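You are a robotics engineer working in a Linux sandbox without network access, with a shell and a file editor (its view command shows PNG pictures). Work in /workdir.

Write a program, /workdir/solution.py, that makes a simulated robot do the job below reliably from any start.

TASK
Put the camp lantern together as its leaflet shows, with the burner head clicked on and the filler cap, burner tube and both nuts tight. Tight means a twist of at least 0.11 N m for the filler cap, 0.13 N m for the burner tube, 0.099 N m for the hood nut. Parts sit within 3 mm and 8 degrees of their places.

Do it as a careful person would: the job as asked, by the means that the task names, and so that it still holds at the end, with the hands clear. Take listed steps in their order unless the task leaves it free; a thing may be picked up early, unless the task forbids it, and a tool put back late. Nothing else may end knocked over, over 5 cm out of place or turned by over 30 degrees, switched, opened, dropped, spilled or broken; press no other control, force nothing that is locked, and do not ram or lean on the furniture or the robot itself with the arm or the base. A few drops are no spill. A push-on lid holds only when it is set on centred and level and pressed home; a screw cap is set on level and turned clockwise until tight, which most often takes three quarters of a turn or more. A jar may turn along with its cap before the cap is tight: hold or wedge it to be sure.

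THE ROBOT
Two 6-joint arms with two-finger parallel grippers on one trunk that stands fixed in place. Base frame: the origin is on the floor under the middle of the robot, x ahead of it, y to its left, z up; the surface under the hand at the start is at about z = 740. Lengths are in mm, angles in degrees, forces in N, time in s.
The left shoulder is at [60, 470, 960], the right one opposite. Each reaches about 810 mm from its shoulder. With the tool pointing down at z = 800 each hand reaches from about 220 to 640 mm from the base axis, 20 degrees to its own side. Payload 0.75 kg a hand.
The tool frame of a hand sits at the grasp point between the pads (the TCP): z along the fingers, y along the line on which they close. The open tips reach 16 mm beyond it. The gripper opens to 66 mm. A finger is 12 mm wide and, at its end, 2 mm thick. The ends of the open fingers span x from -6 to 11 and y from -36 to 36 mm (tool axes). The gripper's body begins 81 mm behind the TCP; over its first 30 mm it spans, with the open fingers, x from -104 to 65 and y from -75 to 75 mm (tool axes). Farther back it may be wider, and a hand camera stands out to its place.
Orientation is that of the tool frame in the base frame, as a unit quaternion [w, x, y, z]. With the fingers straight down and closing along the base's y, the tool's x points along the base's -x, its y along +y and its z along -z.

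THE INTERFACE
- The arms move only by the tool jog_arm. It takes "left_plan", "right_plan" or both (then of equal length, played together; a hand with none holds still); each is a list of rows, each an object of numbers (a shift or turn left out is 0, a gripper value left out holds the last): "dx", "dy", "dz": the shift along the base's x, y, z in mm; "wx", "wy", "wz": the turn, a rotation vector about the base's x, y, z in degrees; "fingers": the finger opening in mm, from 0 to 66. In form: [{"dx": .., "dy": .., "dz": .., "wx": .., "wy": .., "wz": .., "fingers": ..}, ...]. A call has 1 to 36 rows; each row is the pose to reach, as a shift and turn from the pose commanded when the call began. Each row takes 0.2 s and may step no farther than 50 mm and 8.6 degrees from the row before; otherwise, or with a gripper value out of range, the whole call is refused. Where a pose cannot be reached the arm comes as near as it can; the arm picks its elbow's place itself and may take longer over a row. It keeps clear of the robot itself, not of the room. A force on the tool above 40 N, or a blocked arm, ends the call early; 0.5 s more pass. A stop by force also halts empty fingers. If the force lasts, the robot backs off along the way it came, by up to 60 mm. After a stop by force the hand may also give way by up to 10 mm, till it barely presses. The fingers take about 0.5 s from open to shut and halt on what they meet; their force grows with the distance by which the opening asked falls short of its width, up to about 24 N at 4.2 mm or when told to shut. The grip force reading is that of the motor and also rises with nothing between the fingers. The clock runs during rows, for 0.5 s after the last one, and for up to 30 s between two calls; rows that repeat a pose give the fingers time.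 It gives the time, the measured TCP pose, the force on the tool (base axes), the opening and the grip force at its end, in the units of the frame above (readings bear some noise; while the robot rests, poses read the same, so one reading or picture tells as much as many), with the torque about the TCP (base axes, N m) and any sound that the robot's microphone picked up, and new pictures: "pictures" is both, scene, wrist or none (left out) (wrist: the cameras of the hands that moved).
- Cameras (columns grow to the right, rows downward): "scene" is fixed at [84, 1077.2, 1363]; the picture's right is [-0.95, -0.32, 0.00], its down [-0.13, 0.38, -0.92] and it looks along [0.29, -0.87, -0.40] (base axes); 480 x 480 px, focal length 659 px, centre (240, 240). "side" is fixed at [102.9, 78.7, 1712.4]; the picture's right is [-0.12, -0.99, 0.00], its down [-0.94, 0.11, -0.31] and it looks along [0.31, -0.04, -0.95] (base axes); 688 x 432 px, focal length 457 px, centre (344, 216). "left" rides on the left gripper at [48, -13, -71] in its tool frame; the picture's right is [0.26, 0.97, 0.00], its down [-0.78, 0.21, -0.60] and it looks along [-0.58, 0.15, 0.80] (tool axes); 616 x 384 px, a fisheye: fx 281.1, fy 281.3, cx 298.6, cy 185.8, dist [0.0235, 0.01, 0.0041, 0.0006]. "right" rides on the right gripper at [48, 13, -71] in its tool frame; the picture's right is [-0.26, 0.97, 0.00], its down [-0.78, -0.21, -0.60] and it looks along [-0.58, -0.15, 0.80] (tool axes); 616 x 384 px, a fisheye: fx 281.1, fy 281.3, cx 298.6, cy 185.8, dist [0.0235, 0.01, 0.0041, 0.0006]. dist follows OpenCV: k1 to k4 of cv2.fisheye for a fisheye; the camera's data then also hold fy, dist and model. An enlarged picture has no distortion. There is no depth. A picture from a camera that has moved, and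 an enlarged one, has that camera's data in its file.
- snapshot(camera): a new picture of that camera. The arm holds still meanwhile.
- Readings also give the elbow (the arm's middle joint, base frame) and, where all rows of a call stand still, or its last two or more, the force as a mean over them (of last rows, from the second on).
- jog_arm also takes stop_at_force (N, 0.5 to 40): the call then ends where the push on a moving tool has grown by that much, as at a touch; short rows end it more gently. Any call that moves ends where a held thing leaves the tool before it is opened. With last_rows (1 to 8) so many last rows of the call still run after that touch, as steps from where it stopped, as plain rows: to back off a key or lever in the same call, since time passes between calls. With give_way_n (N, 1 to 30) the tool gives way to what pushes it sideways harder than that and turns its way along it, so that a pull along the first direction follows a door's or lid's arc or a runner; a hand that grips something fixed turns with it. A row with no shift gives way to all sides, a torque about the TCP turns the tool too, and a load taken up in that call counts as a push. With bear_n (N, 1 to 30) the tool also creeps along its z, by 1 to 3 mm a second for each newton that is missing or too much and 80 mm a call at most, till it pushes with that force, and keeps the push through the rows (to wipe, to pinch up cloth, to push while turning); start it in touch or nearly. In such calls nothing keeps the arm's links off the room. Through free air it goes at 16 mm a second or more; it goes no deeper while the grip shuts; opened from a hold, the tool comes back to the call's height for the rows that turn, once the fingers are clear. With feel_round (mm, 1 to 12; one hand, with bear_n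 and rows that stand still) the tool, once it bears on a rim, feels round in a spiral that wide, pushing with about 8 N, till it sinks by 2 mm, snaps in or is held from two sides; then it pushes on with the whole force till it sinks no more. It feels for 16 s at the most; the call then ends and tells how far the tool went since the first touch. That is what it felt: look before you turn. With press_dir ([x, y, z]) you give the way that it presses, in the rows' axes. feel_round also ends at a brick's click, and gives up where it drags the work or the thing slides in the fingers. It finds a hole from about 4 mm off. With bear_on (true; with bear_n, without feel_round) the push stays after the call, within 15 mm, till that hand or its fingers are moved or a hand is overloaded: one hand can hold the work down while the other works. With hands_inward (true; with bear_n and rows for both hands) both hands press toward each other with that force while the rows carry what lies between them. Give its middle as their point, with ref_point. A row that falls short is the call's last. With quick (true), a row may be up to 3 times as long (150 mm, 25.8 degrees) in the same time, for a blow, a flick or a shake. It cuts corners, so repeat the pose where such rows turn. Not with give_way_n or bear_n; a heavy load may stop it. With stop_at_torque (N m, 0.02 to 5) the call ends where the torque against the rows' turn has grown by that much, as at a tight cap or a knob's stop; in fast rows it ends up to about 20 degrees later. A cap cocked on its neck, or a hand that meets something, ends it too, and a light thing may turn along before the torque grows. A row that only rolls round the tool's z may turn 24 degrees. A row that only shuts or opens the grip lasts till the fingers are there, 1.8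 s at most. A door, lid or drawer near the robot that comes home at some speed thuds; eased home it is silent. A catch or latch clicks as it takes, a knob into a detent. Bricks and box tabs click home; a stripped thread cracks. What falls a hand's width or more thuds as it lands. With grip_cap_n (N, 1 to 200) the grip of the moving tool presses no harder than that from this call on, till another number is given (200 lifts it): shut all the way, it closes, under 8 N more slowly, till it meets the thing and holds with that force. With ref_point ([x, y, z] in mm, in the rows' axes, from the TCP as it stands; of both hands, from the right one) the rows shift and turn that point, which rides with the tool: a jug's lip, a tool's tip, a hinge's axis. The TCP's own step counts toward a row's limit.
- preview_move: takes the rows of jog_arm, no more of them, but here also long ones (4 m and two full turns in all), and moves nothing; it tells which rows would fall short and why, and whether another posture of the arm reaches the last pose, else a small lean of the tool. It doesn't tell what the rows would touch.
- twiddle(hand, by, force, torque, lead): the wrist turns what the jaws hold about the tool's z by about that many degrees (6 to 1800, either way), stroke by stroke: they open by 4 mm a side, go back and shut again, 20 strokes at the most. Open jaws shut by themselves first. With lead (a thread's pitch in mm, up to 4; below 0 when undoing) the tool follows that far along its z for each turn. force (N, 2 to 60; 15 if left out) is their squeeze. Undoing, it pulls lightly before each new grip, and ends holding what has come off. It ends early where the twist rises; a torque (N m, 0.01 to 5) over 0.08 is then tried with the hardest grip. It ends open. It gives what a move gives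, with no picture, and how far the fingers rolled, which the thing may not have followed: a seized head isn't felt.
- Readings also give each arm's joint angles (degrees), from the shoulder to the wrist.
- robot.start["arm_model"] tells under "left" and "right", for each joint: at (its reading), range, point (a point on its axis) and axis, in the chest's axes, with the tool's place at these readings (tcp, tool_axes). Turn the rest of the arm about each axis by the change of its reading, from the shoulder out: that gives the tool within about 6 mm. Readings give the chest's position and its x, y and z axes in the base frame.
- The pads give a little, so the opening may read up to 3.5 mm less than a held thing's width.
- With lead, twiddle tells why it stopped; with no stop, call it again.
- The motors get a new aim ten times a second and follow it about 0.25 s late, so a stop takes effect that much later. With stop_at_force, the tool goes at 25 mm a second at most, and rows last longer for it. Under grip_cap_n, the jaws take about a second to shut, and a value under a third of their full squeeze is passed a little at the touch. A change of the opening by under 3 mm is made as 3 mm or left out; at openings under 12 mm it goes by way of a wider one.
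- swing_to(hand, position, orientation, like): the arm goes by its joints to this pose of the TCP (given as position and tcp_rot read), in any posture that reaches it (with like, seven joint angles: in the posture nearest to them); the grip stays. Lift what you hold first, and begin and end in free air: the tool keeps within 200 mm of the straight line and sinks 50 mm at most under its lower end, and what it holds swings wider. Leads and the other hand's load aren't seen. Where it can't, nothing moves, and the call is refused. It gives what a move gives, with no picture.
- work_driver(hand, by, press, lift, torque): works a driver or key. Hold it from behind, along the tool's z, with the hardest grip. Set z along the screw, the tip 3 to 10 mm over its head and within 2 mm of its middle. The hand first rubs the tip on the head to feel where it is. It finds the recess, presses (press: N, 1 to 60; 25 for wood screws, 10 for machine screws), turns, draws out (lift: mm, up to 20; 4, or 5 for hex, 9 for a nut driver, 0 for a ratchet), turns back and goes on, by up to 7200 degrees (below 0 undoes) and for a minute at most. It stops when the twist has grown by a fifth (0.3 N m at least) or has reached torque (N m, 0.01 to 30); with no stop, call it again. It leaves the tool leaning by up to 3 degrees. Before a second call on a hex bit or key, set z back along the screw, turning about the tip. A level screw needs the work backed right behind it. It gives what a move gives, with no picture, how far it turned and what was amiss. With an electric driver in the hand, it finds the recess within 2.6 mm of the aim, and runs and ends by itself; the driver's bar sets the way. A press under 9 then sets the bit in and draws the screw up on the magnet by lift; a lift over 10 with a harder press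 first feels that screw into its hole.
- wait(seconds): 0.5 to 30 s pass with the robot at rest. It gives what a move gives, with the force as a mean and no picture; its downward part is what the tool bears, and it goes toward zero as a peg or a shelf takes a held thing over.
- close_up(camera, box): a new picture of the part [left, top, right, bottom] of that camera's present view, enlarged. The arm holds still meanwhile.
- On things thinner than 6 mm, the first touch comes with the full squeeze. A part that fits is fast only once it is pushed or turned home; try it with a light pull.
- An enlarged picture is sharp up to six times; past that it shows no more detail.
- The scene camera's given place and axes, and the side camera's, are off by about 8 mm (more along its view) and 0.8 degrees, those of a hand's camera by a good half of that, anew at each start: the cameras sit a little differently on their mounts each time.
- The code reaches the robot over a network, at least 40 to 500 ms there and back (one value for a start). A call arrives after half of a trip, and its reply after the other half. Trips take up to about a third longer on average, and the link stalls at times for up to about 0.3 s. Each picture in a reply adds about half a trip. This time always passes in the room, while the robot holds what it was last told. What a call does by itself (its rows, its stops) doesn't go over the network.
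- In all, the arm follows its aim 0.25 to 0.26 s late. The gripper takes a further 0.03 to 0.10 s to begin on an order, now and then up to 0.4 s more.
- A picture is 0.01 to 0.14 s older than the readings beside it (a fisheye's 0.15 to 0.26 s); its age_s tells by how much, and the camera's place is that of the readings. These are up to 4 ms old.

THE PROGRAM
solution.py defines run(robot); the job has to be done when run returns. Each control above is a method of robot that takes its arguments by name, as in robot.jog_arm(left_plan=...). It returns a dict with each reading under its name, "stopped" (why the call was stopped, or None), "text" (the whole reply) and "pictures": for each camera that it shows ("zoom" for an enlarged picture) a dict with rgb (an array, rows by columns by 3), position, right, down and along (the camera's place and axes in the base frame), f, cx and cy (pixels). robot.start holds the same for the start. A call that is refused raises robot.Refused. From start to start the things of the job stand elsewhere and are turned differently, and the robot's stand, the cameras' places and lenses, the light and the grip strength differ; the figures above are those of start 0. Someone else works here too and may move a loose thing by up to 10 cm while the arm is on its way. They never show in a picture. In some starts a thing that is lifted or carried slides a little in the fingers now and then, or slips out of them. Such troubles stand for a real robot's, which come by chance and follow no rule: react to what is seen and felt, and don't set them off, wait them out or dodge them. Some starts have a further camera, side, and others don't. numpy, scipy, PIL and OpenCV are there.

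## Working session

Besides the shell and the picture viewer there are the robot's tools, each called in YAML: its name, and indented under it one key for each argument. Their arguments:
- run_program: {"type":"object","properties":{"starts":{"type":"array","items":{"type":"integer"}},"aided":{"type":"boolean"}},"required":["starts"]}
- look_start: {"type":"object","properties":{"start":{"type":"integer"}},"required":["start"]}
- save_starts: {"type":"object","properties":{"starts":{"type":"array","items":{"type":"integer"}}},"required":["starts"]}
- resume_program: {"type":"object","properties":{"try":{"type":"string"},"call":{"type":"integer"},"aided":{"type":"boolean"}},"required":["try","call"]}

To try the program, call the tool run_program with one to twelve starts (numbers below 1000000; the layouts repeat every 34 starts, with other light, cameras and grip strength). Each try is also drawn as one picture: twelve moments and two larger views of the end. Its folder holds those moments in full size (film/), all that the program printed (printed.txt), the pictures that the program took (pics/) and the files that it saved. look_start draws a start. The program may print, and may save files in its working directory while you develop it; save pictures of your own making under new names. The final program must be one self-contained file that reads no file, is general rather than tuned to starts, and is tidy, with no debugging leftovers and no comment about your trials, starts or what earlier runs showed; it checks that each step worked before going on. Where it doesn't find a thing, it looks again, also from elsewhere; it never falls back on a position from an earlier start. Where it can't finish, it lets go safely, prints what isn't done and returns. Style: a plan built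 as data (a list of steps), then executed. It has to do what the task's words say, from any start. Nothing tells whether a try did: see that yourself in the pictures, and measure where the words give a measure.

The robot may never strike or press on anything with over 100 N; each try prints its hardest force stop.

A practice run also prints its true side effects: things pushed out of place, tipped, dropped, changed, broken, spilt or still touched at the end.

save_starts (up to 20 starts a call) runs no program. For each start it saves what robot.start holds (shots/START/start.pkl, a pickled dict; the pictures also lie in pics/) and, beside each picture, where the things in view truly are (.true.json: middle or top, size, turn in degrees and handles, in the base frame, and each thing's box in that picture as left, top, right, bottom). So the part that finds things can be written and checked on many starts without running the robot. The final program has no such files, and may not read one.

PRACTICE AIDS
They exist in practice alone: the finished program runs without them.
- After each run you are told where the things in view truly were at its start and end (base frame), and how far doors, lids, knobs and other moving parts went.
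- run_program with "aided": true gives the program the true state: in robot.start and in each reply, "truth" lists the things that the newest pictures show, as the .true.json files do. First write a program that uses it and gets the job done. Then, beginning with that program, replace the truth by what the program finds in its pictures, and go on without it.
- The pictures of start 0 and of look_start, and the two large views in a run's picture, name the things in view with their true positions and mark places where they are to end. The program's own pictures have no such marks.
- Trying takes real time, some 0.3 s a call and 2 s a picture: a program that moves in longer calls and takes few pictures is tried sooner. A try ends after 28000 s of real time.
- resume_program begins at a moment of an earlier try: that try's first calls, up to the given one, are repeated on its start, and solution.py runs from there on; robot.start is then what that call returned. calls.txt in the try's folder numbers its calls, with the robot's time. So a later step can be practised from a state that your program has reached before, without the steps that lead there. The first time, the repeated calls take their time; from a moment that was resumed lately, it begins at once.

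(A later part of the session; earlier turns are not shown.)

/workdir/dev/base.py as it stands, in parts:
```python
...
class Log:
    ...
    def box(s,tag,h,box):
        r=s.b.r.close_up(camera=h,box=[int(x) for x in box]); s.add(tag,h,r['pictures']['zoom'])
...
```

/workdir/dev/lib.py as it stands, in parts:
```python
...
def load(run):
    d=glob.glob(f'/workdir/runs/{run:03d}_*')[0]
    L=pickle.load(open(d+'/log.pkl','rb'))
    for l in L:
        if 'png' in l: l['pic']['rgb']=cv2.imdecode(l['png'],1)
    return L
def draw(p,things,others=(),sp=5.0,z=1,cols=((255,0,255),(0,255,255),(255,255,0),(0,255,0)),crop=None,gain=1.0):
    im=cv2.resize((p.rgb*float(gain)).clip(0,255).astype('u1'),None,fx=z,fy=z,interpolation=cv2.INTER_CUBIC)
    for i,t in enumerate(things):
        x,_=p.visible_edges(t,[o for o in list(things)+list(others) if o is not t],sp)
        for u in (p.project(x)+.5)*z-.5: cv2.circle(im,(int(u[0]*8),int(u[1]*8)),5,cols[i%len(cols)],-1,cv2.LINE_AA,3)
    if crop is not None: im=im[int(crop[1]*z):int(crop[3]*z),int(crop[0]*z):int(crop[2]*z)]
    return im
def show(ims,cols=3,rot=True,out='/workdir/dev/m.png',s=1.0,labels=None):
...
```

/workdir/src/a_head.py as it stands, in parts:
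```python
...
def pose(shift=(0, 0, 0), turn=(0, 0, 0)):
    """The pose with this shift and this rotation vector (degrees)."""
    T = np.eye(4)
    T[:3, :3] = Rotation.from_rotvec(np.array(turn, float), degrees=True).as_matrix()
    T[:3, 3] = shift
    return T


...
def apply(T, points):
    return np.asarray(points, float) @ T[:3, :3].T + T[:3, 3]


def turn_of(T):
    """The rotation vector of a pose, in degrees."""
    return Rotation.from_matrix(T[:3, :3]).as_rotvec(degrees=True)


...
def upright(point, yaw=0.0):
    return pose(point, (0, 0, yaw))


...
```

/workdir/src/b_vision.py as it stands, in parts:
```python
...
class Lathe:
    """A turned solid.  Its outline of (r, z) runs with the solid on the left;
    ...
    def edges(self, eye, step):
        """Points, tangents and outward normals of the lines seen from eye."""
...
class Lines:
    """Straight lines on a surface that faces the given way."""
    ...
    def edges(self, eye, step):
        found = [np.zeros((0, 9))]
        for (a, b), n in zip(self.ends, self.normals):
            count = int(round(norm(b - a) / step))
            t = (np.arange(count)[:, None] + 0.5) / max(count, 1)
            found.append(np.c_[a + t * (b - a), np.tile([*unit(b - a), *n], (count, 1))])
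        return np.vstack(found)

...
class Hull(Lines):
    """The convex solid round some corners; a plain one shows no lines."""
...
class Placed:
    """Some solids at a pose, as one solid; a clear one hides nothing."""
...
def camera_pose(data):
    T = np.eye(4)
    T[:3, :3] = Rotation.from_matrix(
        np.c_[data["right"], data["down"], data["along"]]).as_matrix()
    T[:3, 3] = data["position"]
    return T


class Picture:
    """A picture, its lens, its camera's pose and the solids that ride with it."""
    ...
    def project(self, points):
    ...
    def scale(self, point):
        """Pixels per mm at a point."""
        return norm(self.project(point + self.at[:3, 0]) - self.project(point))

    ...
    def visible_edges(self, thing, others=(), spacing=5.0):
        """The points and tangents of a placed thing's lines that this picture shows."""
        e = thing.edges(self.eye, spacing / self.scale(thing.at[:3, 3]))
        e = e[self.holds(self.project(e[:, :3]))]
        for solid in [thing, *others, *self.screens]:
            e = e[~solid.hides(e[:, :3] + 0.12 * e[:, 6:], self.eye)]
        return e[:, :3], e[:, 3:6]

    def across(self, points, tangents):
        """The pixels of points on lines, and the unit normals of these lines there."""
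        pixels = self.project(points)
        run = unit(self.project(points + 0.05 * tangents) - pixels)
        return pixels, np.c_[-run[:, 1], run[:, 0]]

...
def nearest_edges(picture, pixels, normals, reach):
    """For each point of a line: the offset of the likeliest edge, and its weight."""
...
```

View /workdir/dev/m.png

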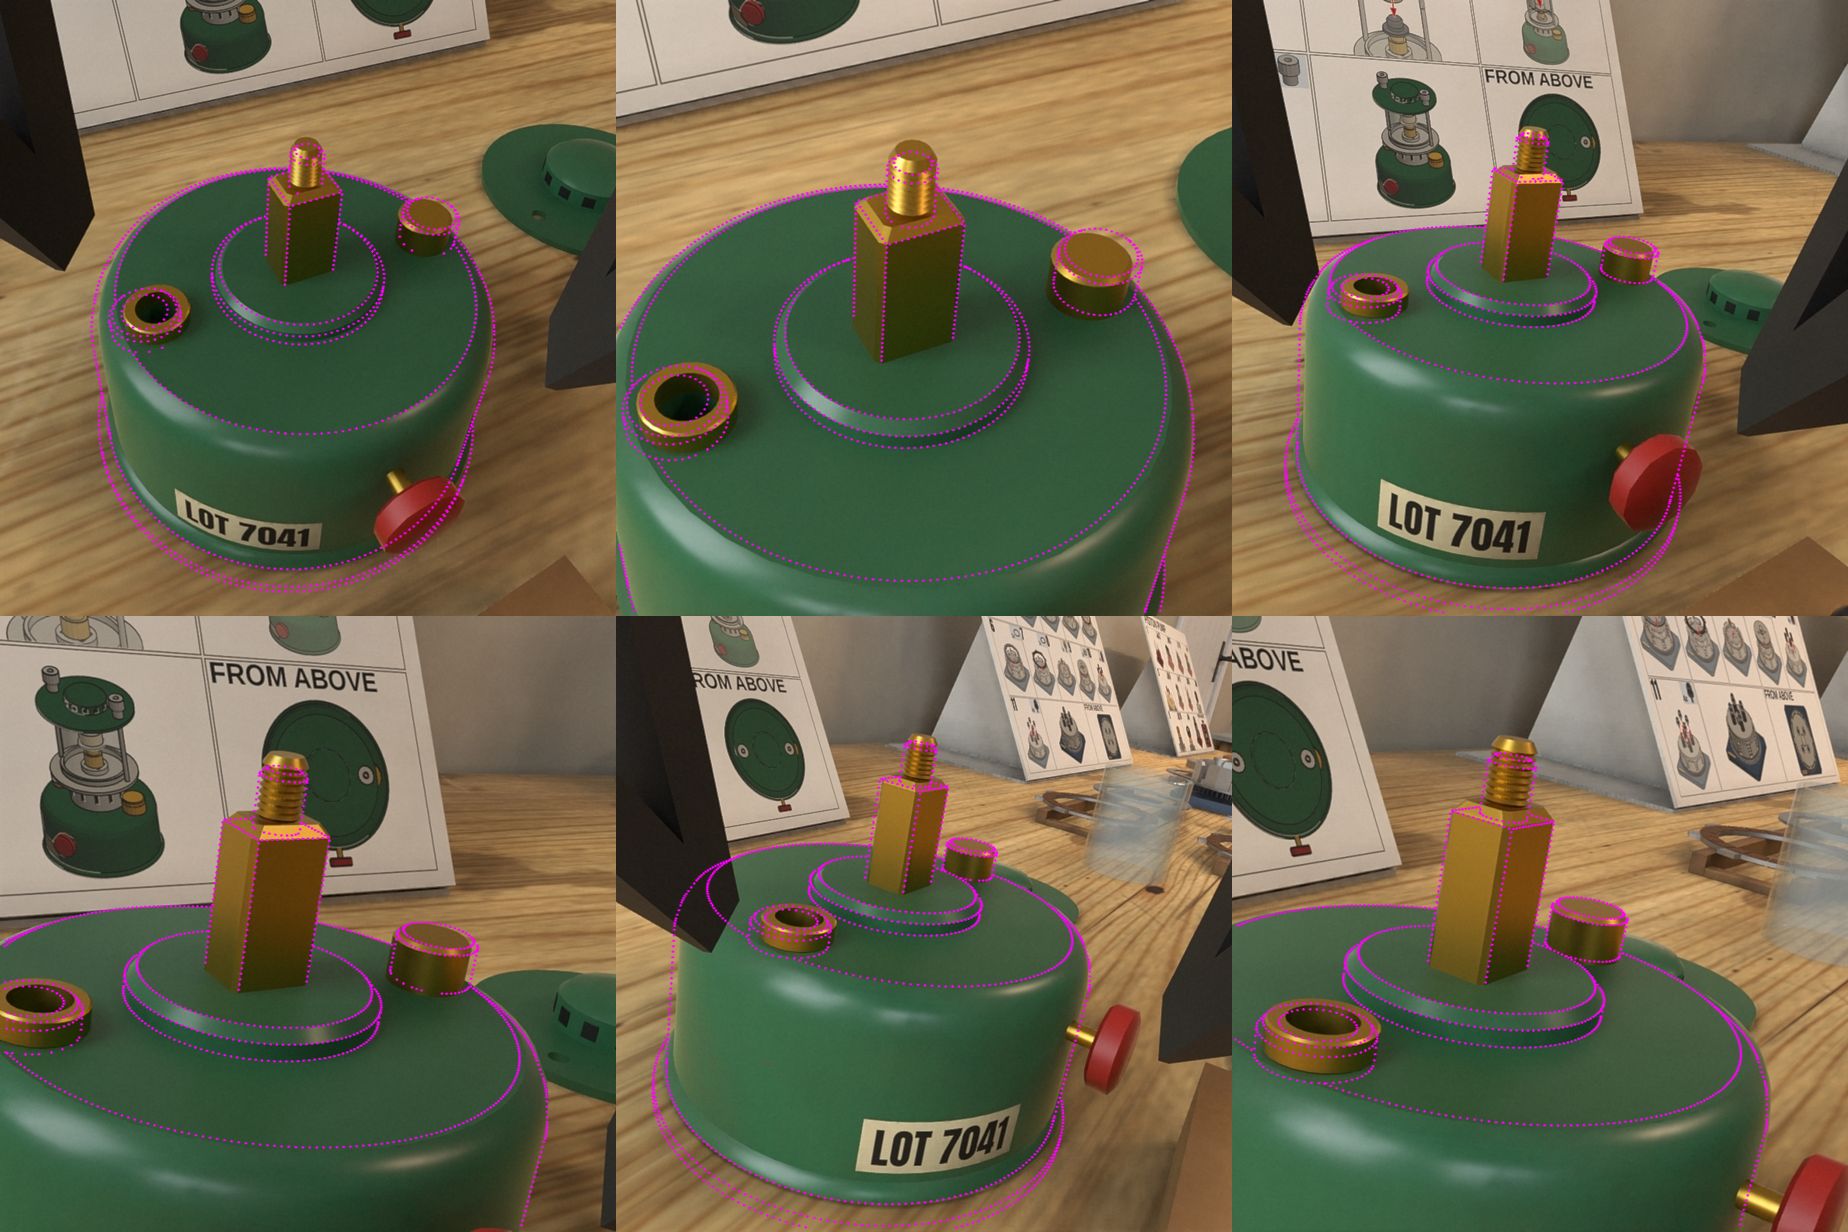

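```bash
cd /workdir/dev; cat > ba.py <<'E'
from lib import *
from scipy.spatial import cKDTree
def ba(make,par,groups,poses,fixed=(),sched=(14,12,10,8,6,5,4,3,3,2.5,2,2,2),psig=1.5,spread=(5,5,5,2,2,2),pivot=(0,0,0),verbose=True,others=None,priors=None):
    par=dict(par); par0=dict(par); free=[k for k in par if k not in fixed]; poses=[p.copy() for p in poses]
    starts=[p@pose(pivot) for p in (priors or poses)]
    n=len(free); N=n+6*len(groups)
    for reach in sched:
        S=make(par); Sp=[make({**par,k:par[k]+1e-3}) for k in free]
        Js=[];Os=[];Ws=[]
        for gi,g in enumerate(groups):
            at=poses[gi]; here=at@pose(pivot)
            for v in g:
                th=Placed(S,at); x,t=v.visible_edges(th,others[gi] if others else ())
                if len(x)==0: continue
                step=5.0/v.scale(at[:3,3])
                px,nr=v.across(x,t); off,w=nearest_edges(v,px,nr,reach)
                J=np.zeros((len(x),N))
                for j,s2 in enumerate(Sp):
                    e=Placed(s2,at).edges(v.eye,step); d,i=cKDTree(np.c_[e[:,:3],0.01*abs(e[:,3:6])]).query(np.c_[x,0.01*abs(t)])
                    J[:,j]=np.where(d<0.02,((v.project(e[i,:3])-px)*nr).sum(1)/1e-3,0)
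                pull=np.stack([((v.project(x+0.01*a)-px)*nr).sum(1) for a in here[:3,:3].T],1)/0.01
                J[:,n+6*gi:n+6*gi+6]=np.c_[pull,np.radians(np.cross(apply(inv(at),x)-pivot,pull))]
                Js.append(J);Os.append(off);Ws.append(w)
        J=np.vstack(Js);o=np.concatenate(Os);w0=np.concatenate(Ws)
        off=[np.array([par[k]-par0[k] for k in free])]
        for s,p in zip(starts,poses):
            D=inv(s)@p@pose(pivot); off.append(np.r_[D[:3,3],turn_of(D)])
        off=np.concatenate(off); K=np.diag(1/np.r_[[psig]*n,list(spread)*len(groups)]**2); m=np.zeros(N)
        for _ in range(4):
            w=w0/(1+((o-J@m)/(0.35*reach))**2)/(1.2*reach)**2
            H=J.T*w@J+K; m=np.linalg.solve(H,J.T*w@o-K@off)
        for j,k in enumerate(free): par[k]+=m[j]
        for gi in range(len(groups)):
            q=m[n+6*gi:n+6*gi+6]; poses[gi]=poses[gi]@pose(pivot)@pose(q[:3],q[3:])@pose(np.negative(pivot))
    sd=np.sqrt(np.diag(np.linalg.inv(H)))
    if verbose:
        print('share %.2f'%np.mean(w0*(abs(o-J@m)<1.5)),' '.join(f'{k}={par[k]:.2f}'+(f'({sd[j]:.2f})' if sd[j]>.08 else '') for j,k in enumerate(free)))
    return par,poses
def P(s): return {a.split('=')[0]:float(a.split('=')[1].split('(')[0]) for a in s.split()}
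class NS:
    def __init__(s,d): s.__dict__.update(d)
E
cat > t2.py <<'E'
from ba import *
L=[l for l in load(9) if l['tag'].startswith('tank')]
def tank(d):
    p=NS(d)
    sh=[(p.R-p.fr+p.fr*np.cos(a),p.H-p.fz+p.fz*np.sin(a),0) for a in np.radians([0,18,36,54,72])]
    return [Lathe([(0,0),(p.F,0),(p.F,p.f1),(p.R,p.f2),*sh,(p.R-p.fr,p.H),(p.B,p.H2),(p.B,p.b1),(p.B2,p.b2),(0,p.b2)]),
      Lathe([(p.ur,p.H3),(p.ur,p.u1),(p.ur2,p.u2),(p.ui,p.u2),(p.ui,40)],(0,p.uy)),Lathe([(p.nr,p.H3),(p.nr,p.n1),(p.nr2,p.n2),(0,p.n2)],(0,-p.ny)),
      Hull(box((-p.px,p.px),(-p.py,p.py),(p.b2,p.p1))+box((-p.px+p.pc,p.px-p.pc),(-p.py+p.pc,p.py-p.pc),(p.p2,))),Lathe([(p.sr,p.p2),(p.sr,p.s1),(p.sr2,p.s2),(0,p.s2)]),
      Placed([Lathe([(0,p.k0),(p.kr,p.k0),(p.kr,p.k1),(0,p.k1)]),Lathe([(p.ks,p.R,0),(p.ks,p.k0)])],pose((0,0,p.kz),(0,-90,0)))]
par=P('F=58 f1=3 f2=6 R=55 fr=7 fz=8 H=54 H2=54.5 H3=54 B=23 b1=57 B2=21 b2=59 ur=8.5 u1=58.5 ur2=7.7 u2=59.5 ui=5.5 uy=41 nr=8 n1=62 nr2=7 n2=63 ny=41 px=6 py=7 p1=86 p2=88 pc=2 sr=4 s1=96.5 sr2=2.5 s2=98 k0=66 k1=72 kr=12 ks=2 kz=30')
if __name__=='__main__':
    G=[[Picture(l['pic'],camera_pose(l['pic'])) for l in L[i:i+2]] for i in range(0,len(L),2)]
    poses=[fit(g,tank(par),upright([523,50,740]),[8,8,8,3,3,3],search=15,pivot=(0,0,55)).at for g in G]
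    par,poses=ba(tank,par,G,poses,fixed=('F','s2'),pivot=(0,0,55),sched=(16,16,14,14,12,10,8,6,5,4,3,3,2.5,2,2,2))
    for p in poses: print(p[:3,3],turn_of(p))
    show([draw(G[i][j],[Placed(tank(par),poses[i])]) for i,j in((0,0),(0,1),(3,0),(3,1),(5,0),(8,0))])
E
time python3 t2.py
```

```text
share 0.73 f1=1.31(0.08) f2=5.65 R=56.02 fr=5.85 fz=12.74(0.24) H=52.29 H2=55.23(0.12) H3=52.64(0.09) B=23.24 b1=55.29(0.11) B2=21.30 b2=57.27 ur=8.38 u1=56.79 ur2=8.48 u2=57.06 ui=5.39 uy=40.74 nr=7.90 n1=61.15 nr2=7.98 n2=61.24 ny=40.71 px=5.99 py=6.98 p1=84.65(0.31) p2=87.43 pc=0.89 sr=3.84 s1=96.24 sr2=2.92 k0=64.59 k1=71.33(0.10) kr=12.19(0.11) ks=1.81(0.15) kz=31.44(0.15)
[529.73  46.91 741.3 ] [-1.26  0.91  0.11]
[529.63  49.09 740.3 ] [-1.05  0.8   0.07]
[529.96  45.73 743.08] [-1.35  0.85  0.15]
[532.09  49.77 742.01] [-1.    0.58  0.38]
[531.67  48.77 741.62] [-1.11  0.72  0.25]
[532.63  48.1  744.23] [-1.23  0.53  0.33]
[530.87  52.15 739.89] [-0.74  0.68  0.21]
[528.35  44.96 745.9 ] [-1.36  0.83 -0.28]
[529.23  49.87 739.02] [-0.81  0.94 -0.37]
real	0m58.671s
user	0m58.600s
sys	0m0.582s
```

View /workdir/dev/m.png

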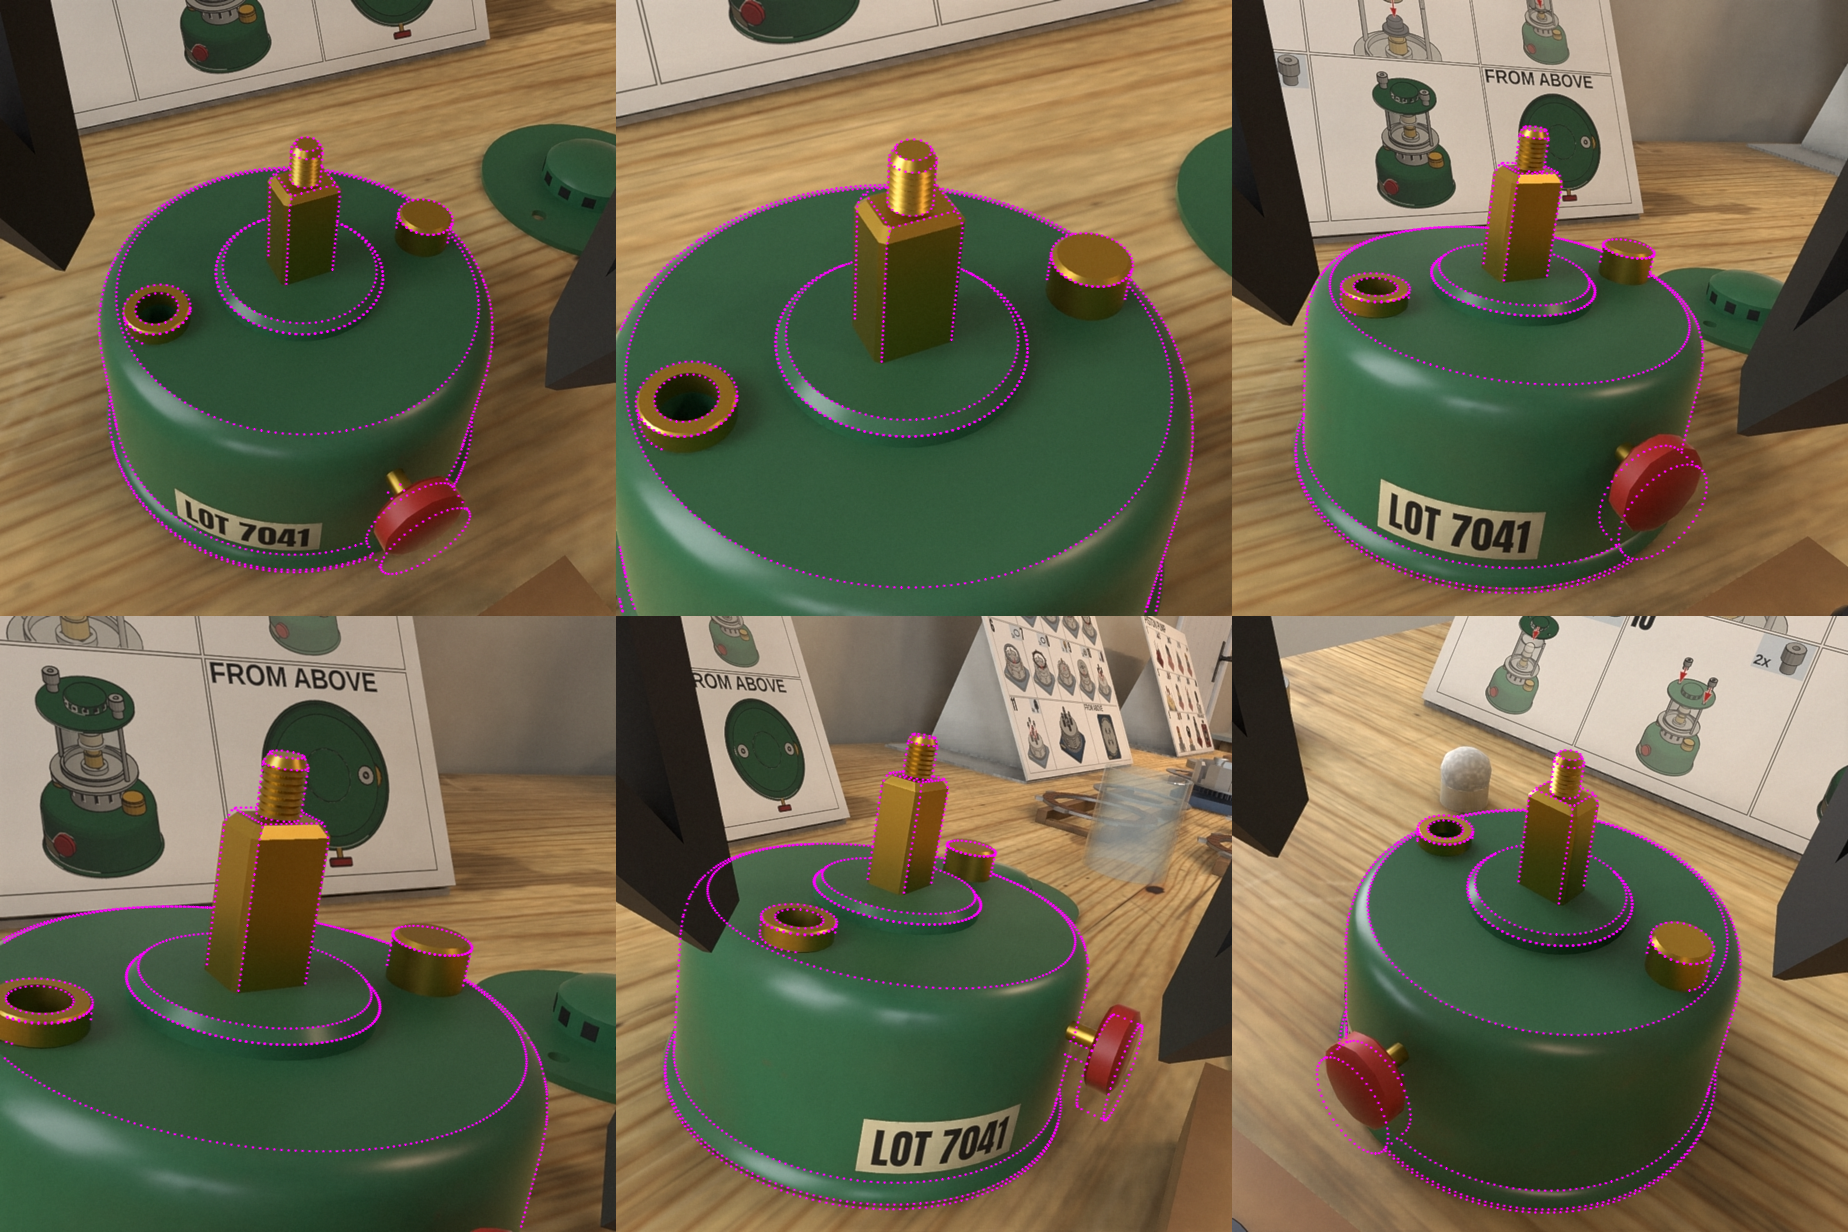

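```bash
cd /workdir/dev; cat > t2.py <<'E'
from ba import *
L=[l for l in load(9) if l['tag'].startswith('tank')]
def tank(d):
    p=NS(d)
    sh=[(p.R-p.fr+p.fr*np.cos(a),p.H-p.fz+p.fz*np.sin(a),0) for a in np.radians([0,20,40,60])]
    return [Lathe([(0,p.f0),(p.F,p.f0),(p.F,p.f1,0),(p.R,p.f2),*sh,(p.T,p.H),(p.B,p.H),(p.B,p.b1),(p.B2,p.b2),(0,p.b2)]),
      Lathe([(p.ur,p.H),(p.ur,p.u1),(p.ur2,p.u2),(p.ui,p.u2),(p.ui,40)],(0,p.uy)),Lathe([(p.nr,p.H),(p.nr,p.n1),(p.nr2,p.n2),(0,p.n2)],(0,-p.ny)),
      Hull(box((-p.px,p.px),(-p.py,p.py),(p.b2,p.p1))+box((-p.px+p.pc,p.px-p.pc),(-p.py+p.pc,p.py-p.pc),(p.p2,))),Lathe([(p.sr,p.p2),(p.sr,p.s1),(p.sr2,p.s2),(0,p.s2)]),
      Placed([Lathe([(0,p.k0),(p.kr,p.k0),(p.kr,p.k1),(0,p.k1)]),Lathe([(p.ks,p.R,0),(p.ks,p.k0)])],pose((0,0,p.kz),(0,-90,0)))]
par=P('f0=0 F=57.5 f1=3 f2=6.5 R=55 fr=8 fz=10 T=49.2 H=52 B=22.8 b1=55 B2=20.9 b2=57 ur=8.3 u1=56.3 ur2=7.6 u2=57 ui=5.3 uy=40 nr=7.8 n1=60.8 nr2=6.6 n2=62 ny=40 px=5.9 py=6.85 p1=84.5 p2=86.3 pc=1.7 sr=3.8 s1=95.8 sr2=2.6 s2=97.3 k0=65 k1=71 kr=11 ks=1.8 kz=35')
if __name__=='__main__':
    G=[[Picture(l['pic'],camera_pose(l['pic'])) for l in L[i:i+2]] for i in range(0,len(L),2)][:8]
    poses=[fit(g,tank(par),pose([529,49,742],(-1.1,.7,0)),[8,8,8,1,1,1],search=10,pivot=(0,0,55)).at for g in G]
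    par,poses=ba(tank,par,G,poses,fixed=('uy','H'),pivot=(0,0,55),sched=(6,5,4,4,3,3,2.5,2,2,2,2))
    for p in poses: print(p[:3,3],turn_of(p))
    show([draw(G[i][j],[Placed(tank(par),poses[i])],sp=9) for i,j in((0,1),(3,0),(3,1),(5,0))],2)
E
time python3 t2.py
```

```text
share 0.74 f0=1.09(0.11) F=57.26 f1=3.30(0.45) f2=6.15 R=55.11 fr=8.27(0.17) fz=9.77(0.21) T=49.34 B=22.84 b1=54.89 B2=20.95 b2=56.88 ur=8.17 u1=56.28 ur2=7.90 u2=56.87 ui=5.32 nr=7.75 n1=60.72 nr2=6.80 n2=61.80 ny=39.98 px=5.88 py=6.85 p1=84.14 p2=86.16 pc=1.49 sr=3.78 s1=95.20 sr2=2.88 s2=96.89 k0=63.85 k1=70.87(0.11) kr=10.50 ks=2.35 kz=36.32
[527.73  48.04 744.11] [-1.32  0.82 -0.05]
[527.12  49.16 742.9 ] [-1.05  0.74 -0.03]
[528.62  47.89 745.52] [-1.39  0.82  0.04]
[529.57  51.43 743.63] [-1.    0.6   0.24]
[529.84  49.95 743.37] [-1.12  0.66  0.1 ]
[531.07  50.78 745.63] [-1.2   0.5   0.27]
[527.76  52.34 741.61] [-0.7   0.68  0.24]
[528.69  47.55 748.24] [-1.44  0.89 -0.22]
real	0m36.656s
user	0m36.280s
sys	0m0.562s
```

View /workdir/dev/m.png

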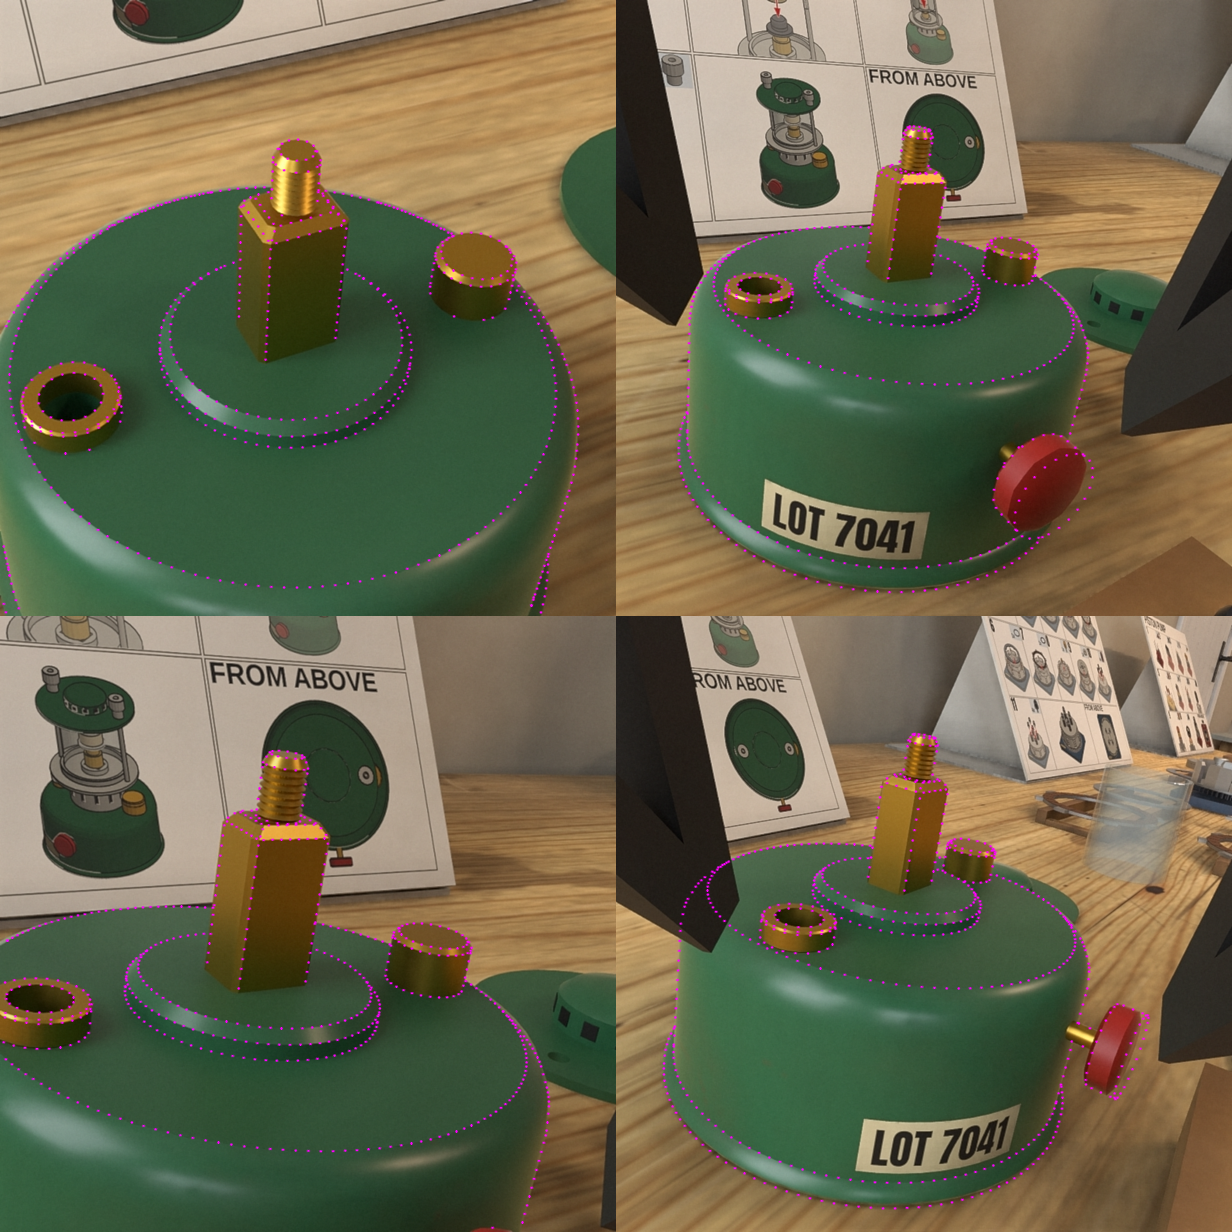

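```bash
cd /workdir/dev; cat > shapes0.py <<'E'
from ba import *
def plunger(d):
    p=NS(d); return [Lathe([(p.s,20,0),(p.s,p.k0),(p.r0,p.k0),(p.r,p.k0+p.c0),(p.r,p.k1),(p.r2,50),(0,50)])]
def cap(d):
    p=NS(d); return [Lathe([(0,0),(p.r,0),(p.r,p.g),(p.r,p.k1),(p.r2,p.h),(0,p.h)])]
def tube(d):
    p=NS(d); return [Lathe([(0,0),(p.r,0),(p.r,p.a1),(p.r1,p.a2),(p.m,p.a2),(p.m,p.b),(p.t,p.b),(p.t,p.c1),(p.t2,p.h),(0,p.h)])]
def nut(d):
    p=NS(d); return [Lathe([(0,0),(p.s,0),(p.s,p.a),(p.r,p.a),(p.r,p.k1),(p.r2,p.h),(p.i,p.h),(p.i,10,0)])]
def head(d):
    p=NS(d); return [Lathe([(0,0),(p.r,0),(p.r,p.a),(p.m,p.a),(p.m,p.b,0),(p.t,p.h),(0,p.h)])]
def mantle(d):
    p=NS(d); return [Lathe([(0,0),(p.r,0),(p.r,p.a),(p.R,p.a+.3,0),(p.R2,p.b,0),(p.R3,p.c,0),(p.R4,p.d,0),(p.R5,p.h,0),(0,p.h)])]
def collar(d):
    p=NS(d); return [Lathe([(p.i,0),(p.r,0),(p.r,p.a),(p.r2,p.h),(p.i,p.h),(p.i,0)])]
def frame(d):
    p=NS(d)
    h=[(p.hx,p.hy,p.b),(-p.hx,p.hy,p.b),(-p.hx,-p.hy,p.b),(p.hx,-p.hy,p.b)]
    return [Lathe([(0,0),(p.r,p.z0),(p.r,p.a),(p.o,p.a),(p.o,p.c),(p.i,p.c),(p.i,p.f),(p.br,p.f),(p.br,p.b),(0,p.b)]),Lines([(h[i],h[i-1]) for i in range(4)])]+[
      Lathe([(p.s,p.a),(p.s,p.t0),(p.s,p.t1),(p.s2,p.h),(0,p.h)],(0,y)) for y in(p.y,-p.y)]
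def hood(d):
    p=NS(d); return [Lathe([(0,0),(p.r,0),(p.r,p.a),(p.k,p.a2),(p.k,p.b,0),(p.k2,p.c,0),(p.k3,p.d,0),(0,p.h)])]+[Lathe([(p.i+.5,p.a+.01,0),(p.i,p.a+.01),(p.i,p.a-.01,0)],(0,y)) for y in(p.y,-p.y)]
def block(d):
    p=NS(d); return [Hull(box((-p.x,p.x),(-p.y,p.y),(0,p.h)))]
S=dict(plunger=(plunger,'s=2.3 k0=37 r0=8.3 c0=0.6 r=8.8 k1=49 r2=7.8',('r',),[328,154,745],(0,0,44)),
 cap=(cap,'r=11.8 g=9.5 k1=13 r2=10.8 h=14',('h',),[333,96,767],(0,0,7)),
 tube=(tube,'r=8.8 a1=11.3 r1=8.1 a2=12 m=6.5 b=22 t=4 c1=26.6 t2=2.7 h=28',('h',),[338,38,767],(0,0,14)),
 nut=(nut,'s=5.3 a=10 r=7.6 k1=20.4 r2=7.1 h=21 i=2.7',('h',),[409,102,767],(0,0,14)),
 head=(head,'r=13 a=3 m=8 b=11.5 t=6.6 h=14',('r',),[414,44,767],(0,0,7)),
 mantle=(mantle,'r=11.5 a=11 R=11.8 R2=12 b=16 R3=11 c=21 R4=8 d=25 R5=3.5 h=27',('h',),[624,165,740],(0,0,14)),
 collar=(collar,'r=27 a=27.4 r2=26.4 i=24 h=28',('r',),[589,296,740],(0,0,20)),
 frame=(frame,'r=42 z0=0 a=3 o=32.5 c=9 i=30 f=3 br=12 b=8 hx=6.4 hy=7.4 s=2.4 t0=74 t1=84 s2=1.5 h=85 y=38',('r',),[396,-55,740],(0,0,8)),
 hood=(hood,'r=47 a=2.5 a2=2.5 k=20 b=10 k2=18 c=13 k3=10 d=15.3 h=16 i=3.1 y=38',('r','h'),[575,-118,740],(0,0,3)))
if __name__=='__main__':
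    ims=[]
    for nm in sys.argv[1:]:
        mk,par,fx,at,pv=S[nm];par=P(par)
        G=[[Picture(l['pic'],camera_pose(l['pic']))] for l in load(9) if l['tag']==nm]
        left=nm not in('frame','hood')
        g0=pose(np.array(at)+((5,0,3) if left else 0),(-1.1,.75,0) if left else (0,0,14 if nm=='hood' else 1))
        poses=[]
        for g in G:
            f=fit(g,mk(par),g0,[6,6,6,1,1,2],search=14,pivot=pv)
            f=fit(g,mk(par),f.at,[6,6,6,1,1,2],search=2,pivot=pv); poses.append(f.at)
        print(nm); par,poses=ba(mk,par,G,poses,fixed=fx,pivot=pv,sched=(12,10,8,6,5,4,4,3,3,2.5,2,2),spread=(6,6,6,1,1,2))
        for p in poses: print('  ',p[:3,3],turn_of(p))
        ims+=[draw(g[0],[Placed(mk(par),p)],sp=8,crop=(110,110,510,510) if nm in('plunger','cap','tube','nut','head','mantle') else None,gain=1.3) for g,p in list(zip(G,poses))[:2]]
    show(ims,4 if ims[0].shape[0]<500 else 3)
E
time python3 shapes0.py plunger cap tube nut head mantle
```

```text
plunger
share 0.67 s=2.44 k0=36.42(0.44) r0=8.18(0.59) c0=0.66(0.44) k1=48.88 r2=7.86
   [328.24 151.05 746.07] [-0.61  1.22 -0.04]
   [329.8  153.51 747.06] [-0.47  1.29 -0.  ]
cap
share 0.68 r=12.01 g=9.44 k1=12.90 r2=11.02
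   [335.01  92.16 765.18] [-1.34  0.95 -0.  ]
   [338.52  93.46 767.  ] [-0.87  0.64  0.  ]
tube
share 0.64 r=8.72 a1=12.36 r1=8.83 a2=12.48 m=6.49 b=21.95 t=4.00 c1=26.94 t2=2.98
   [338.79  35.38 767.68] [-1.04  0.83  0.01]
   [341.99  37.17 768.41] [-0.97  0.64 -0.  ]
nut
share 0.69 s=5.59 a=10.30 r=8.07 k1=20.61 r2=7.58 i=2.81
   [411.2   98.41 765.03] [-1.25  1.03 -0.01]
   [413.78 100.17 767.73] [-1.    0.56  0.  ]
head
share 0.63 a=3.31 m=8.04 b=12.40(0.12) t=6.51 h=14.54(0.09)
   [414.36  41.49 767.13] [-1.06  1.48  0.03]
   [417.58  42.76 767.69] [-0.12  1.9  -0.02]
mantle
share 0.89 r=11.49(0.12) a=11.57(0.14) R=11.51(0.13) R2=11.99(0.13) b=17.58(0.29) R3=10.51(0.13) c=22.58(0.25) R4=6.19(0.29) d=25.97(0.32) R5=2.85(0.93)
   [626.4  163.55 741.16] [-1.3   0.66  0.  ]
   [627.59 165.63 741.62] [-1.07  0.29 -0.  ]
real	0m8.525s
user	0m7.824s
sys	0m0.260s
```

View /workdir/dev/m.png

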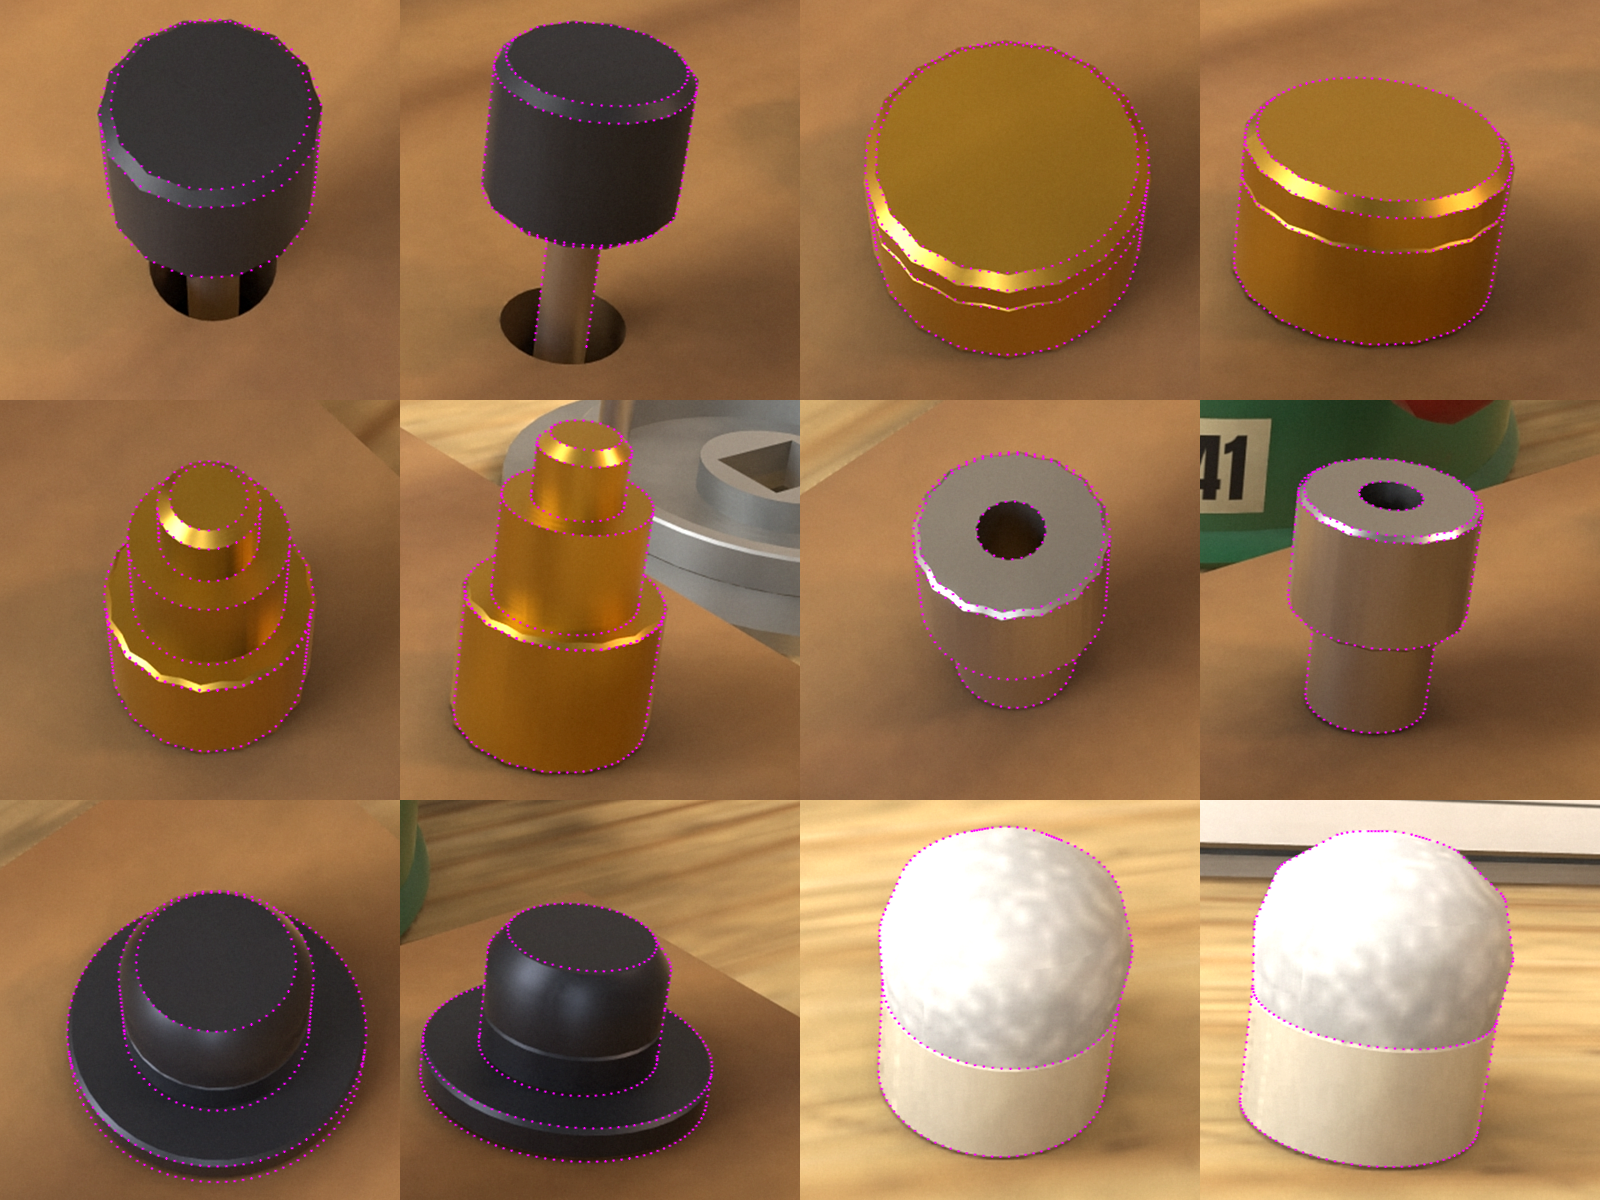

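```bash
cd /workdir/dev; python3 shapes0.py collar frame hood
```

```text
collar
share 0.87 a=27.27 r2=26.65 i=23.95 h=27.78
   [591.9  294.92 740.6 ] [-1.21  0.35  0.01]
   [593.04 297.22 741.59] [-0.97  0.11  0.02]
   [590.29 296.99 739.02] [-1.29  0.25 -0.  ]
frame
share 0.72 z0=0.20(0.54) a=3.96(0.53) o=31.56 c=9.86(0.52) i=28.91 f=4.04(0.53) br=12.71 b=8.92(0.53) hx=6.13 hy=8.11 s=2.25 t0=72.75(0.53) t1=83.01(0.53) s2=1.52(0.09) h=84.28(0.53) y=36.17
   [390.65 -56.04 748.02] [0.9  2.44 0.18]
   [387.56 -61.27 744.56] [ 0.75  2.77 -0.16]
   [400.65 -61.85 749.58] [ 0.62  1.21 -1.03]
   [392.31 -69.02 742.94] [-0.1   2.16 -1.1 ]
hood
share 0.82 a=2.90 a2=2.96(0.10) k=20.57 b=11.88(0.22) k2=19.84(0.26) c=12.78(0.19) k3=10.00(1.50) d=15.30(1.50) i=3.08 y=36.30(0.11)
   [ 574.19 -121.53  747.84] [ 1.5   1.68 12.8 ]
   [ 569.69 -125.43  743.7 ] [ 1.41  2.26 12.61]
   [ 579.09 -127.51  748.53] [ 0.97  1.08 12.13]
```

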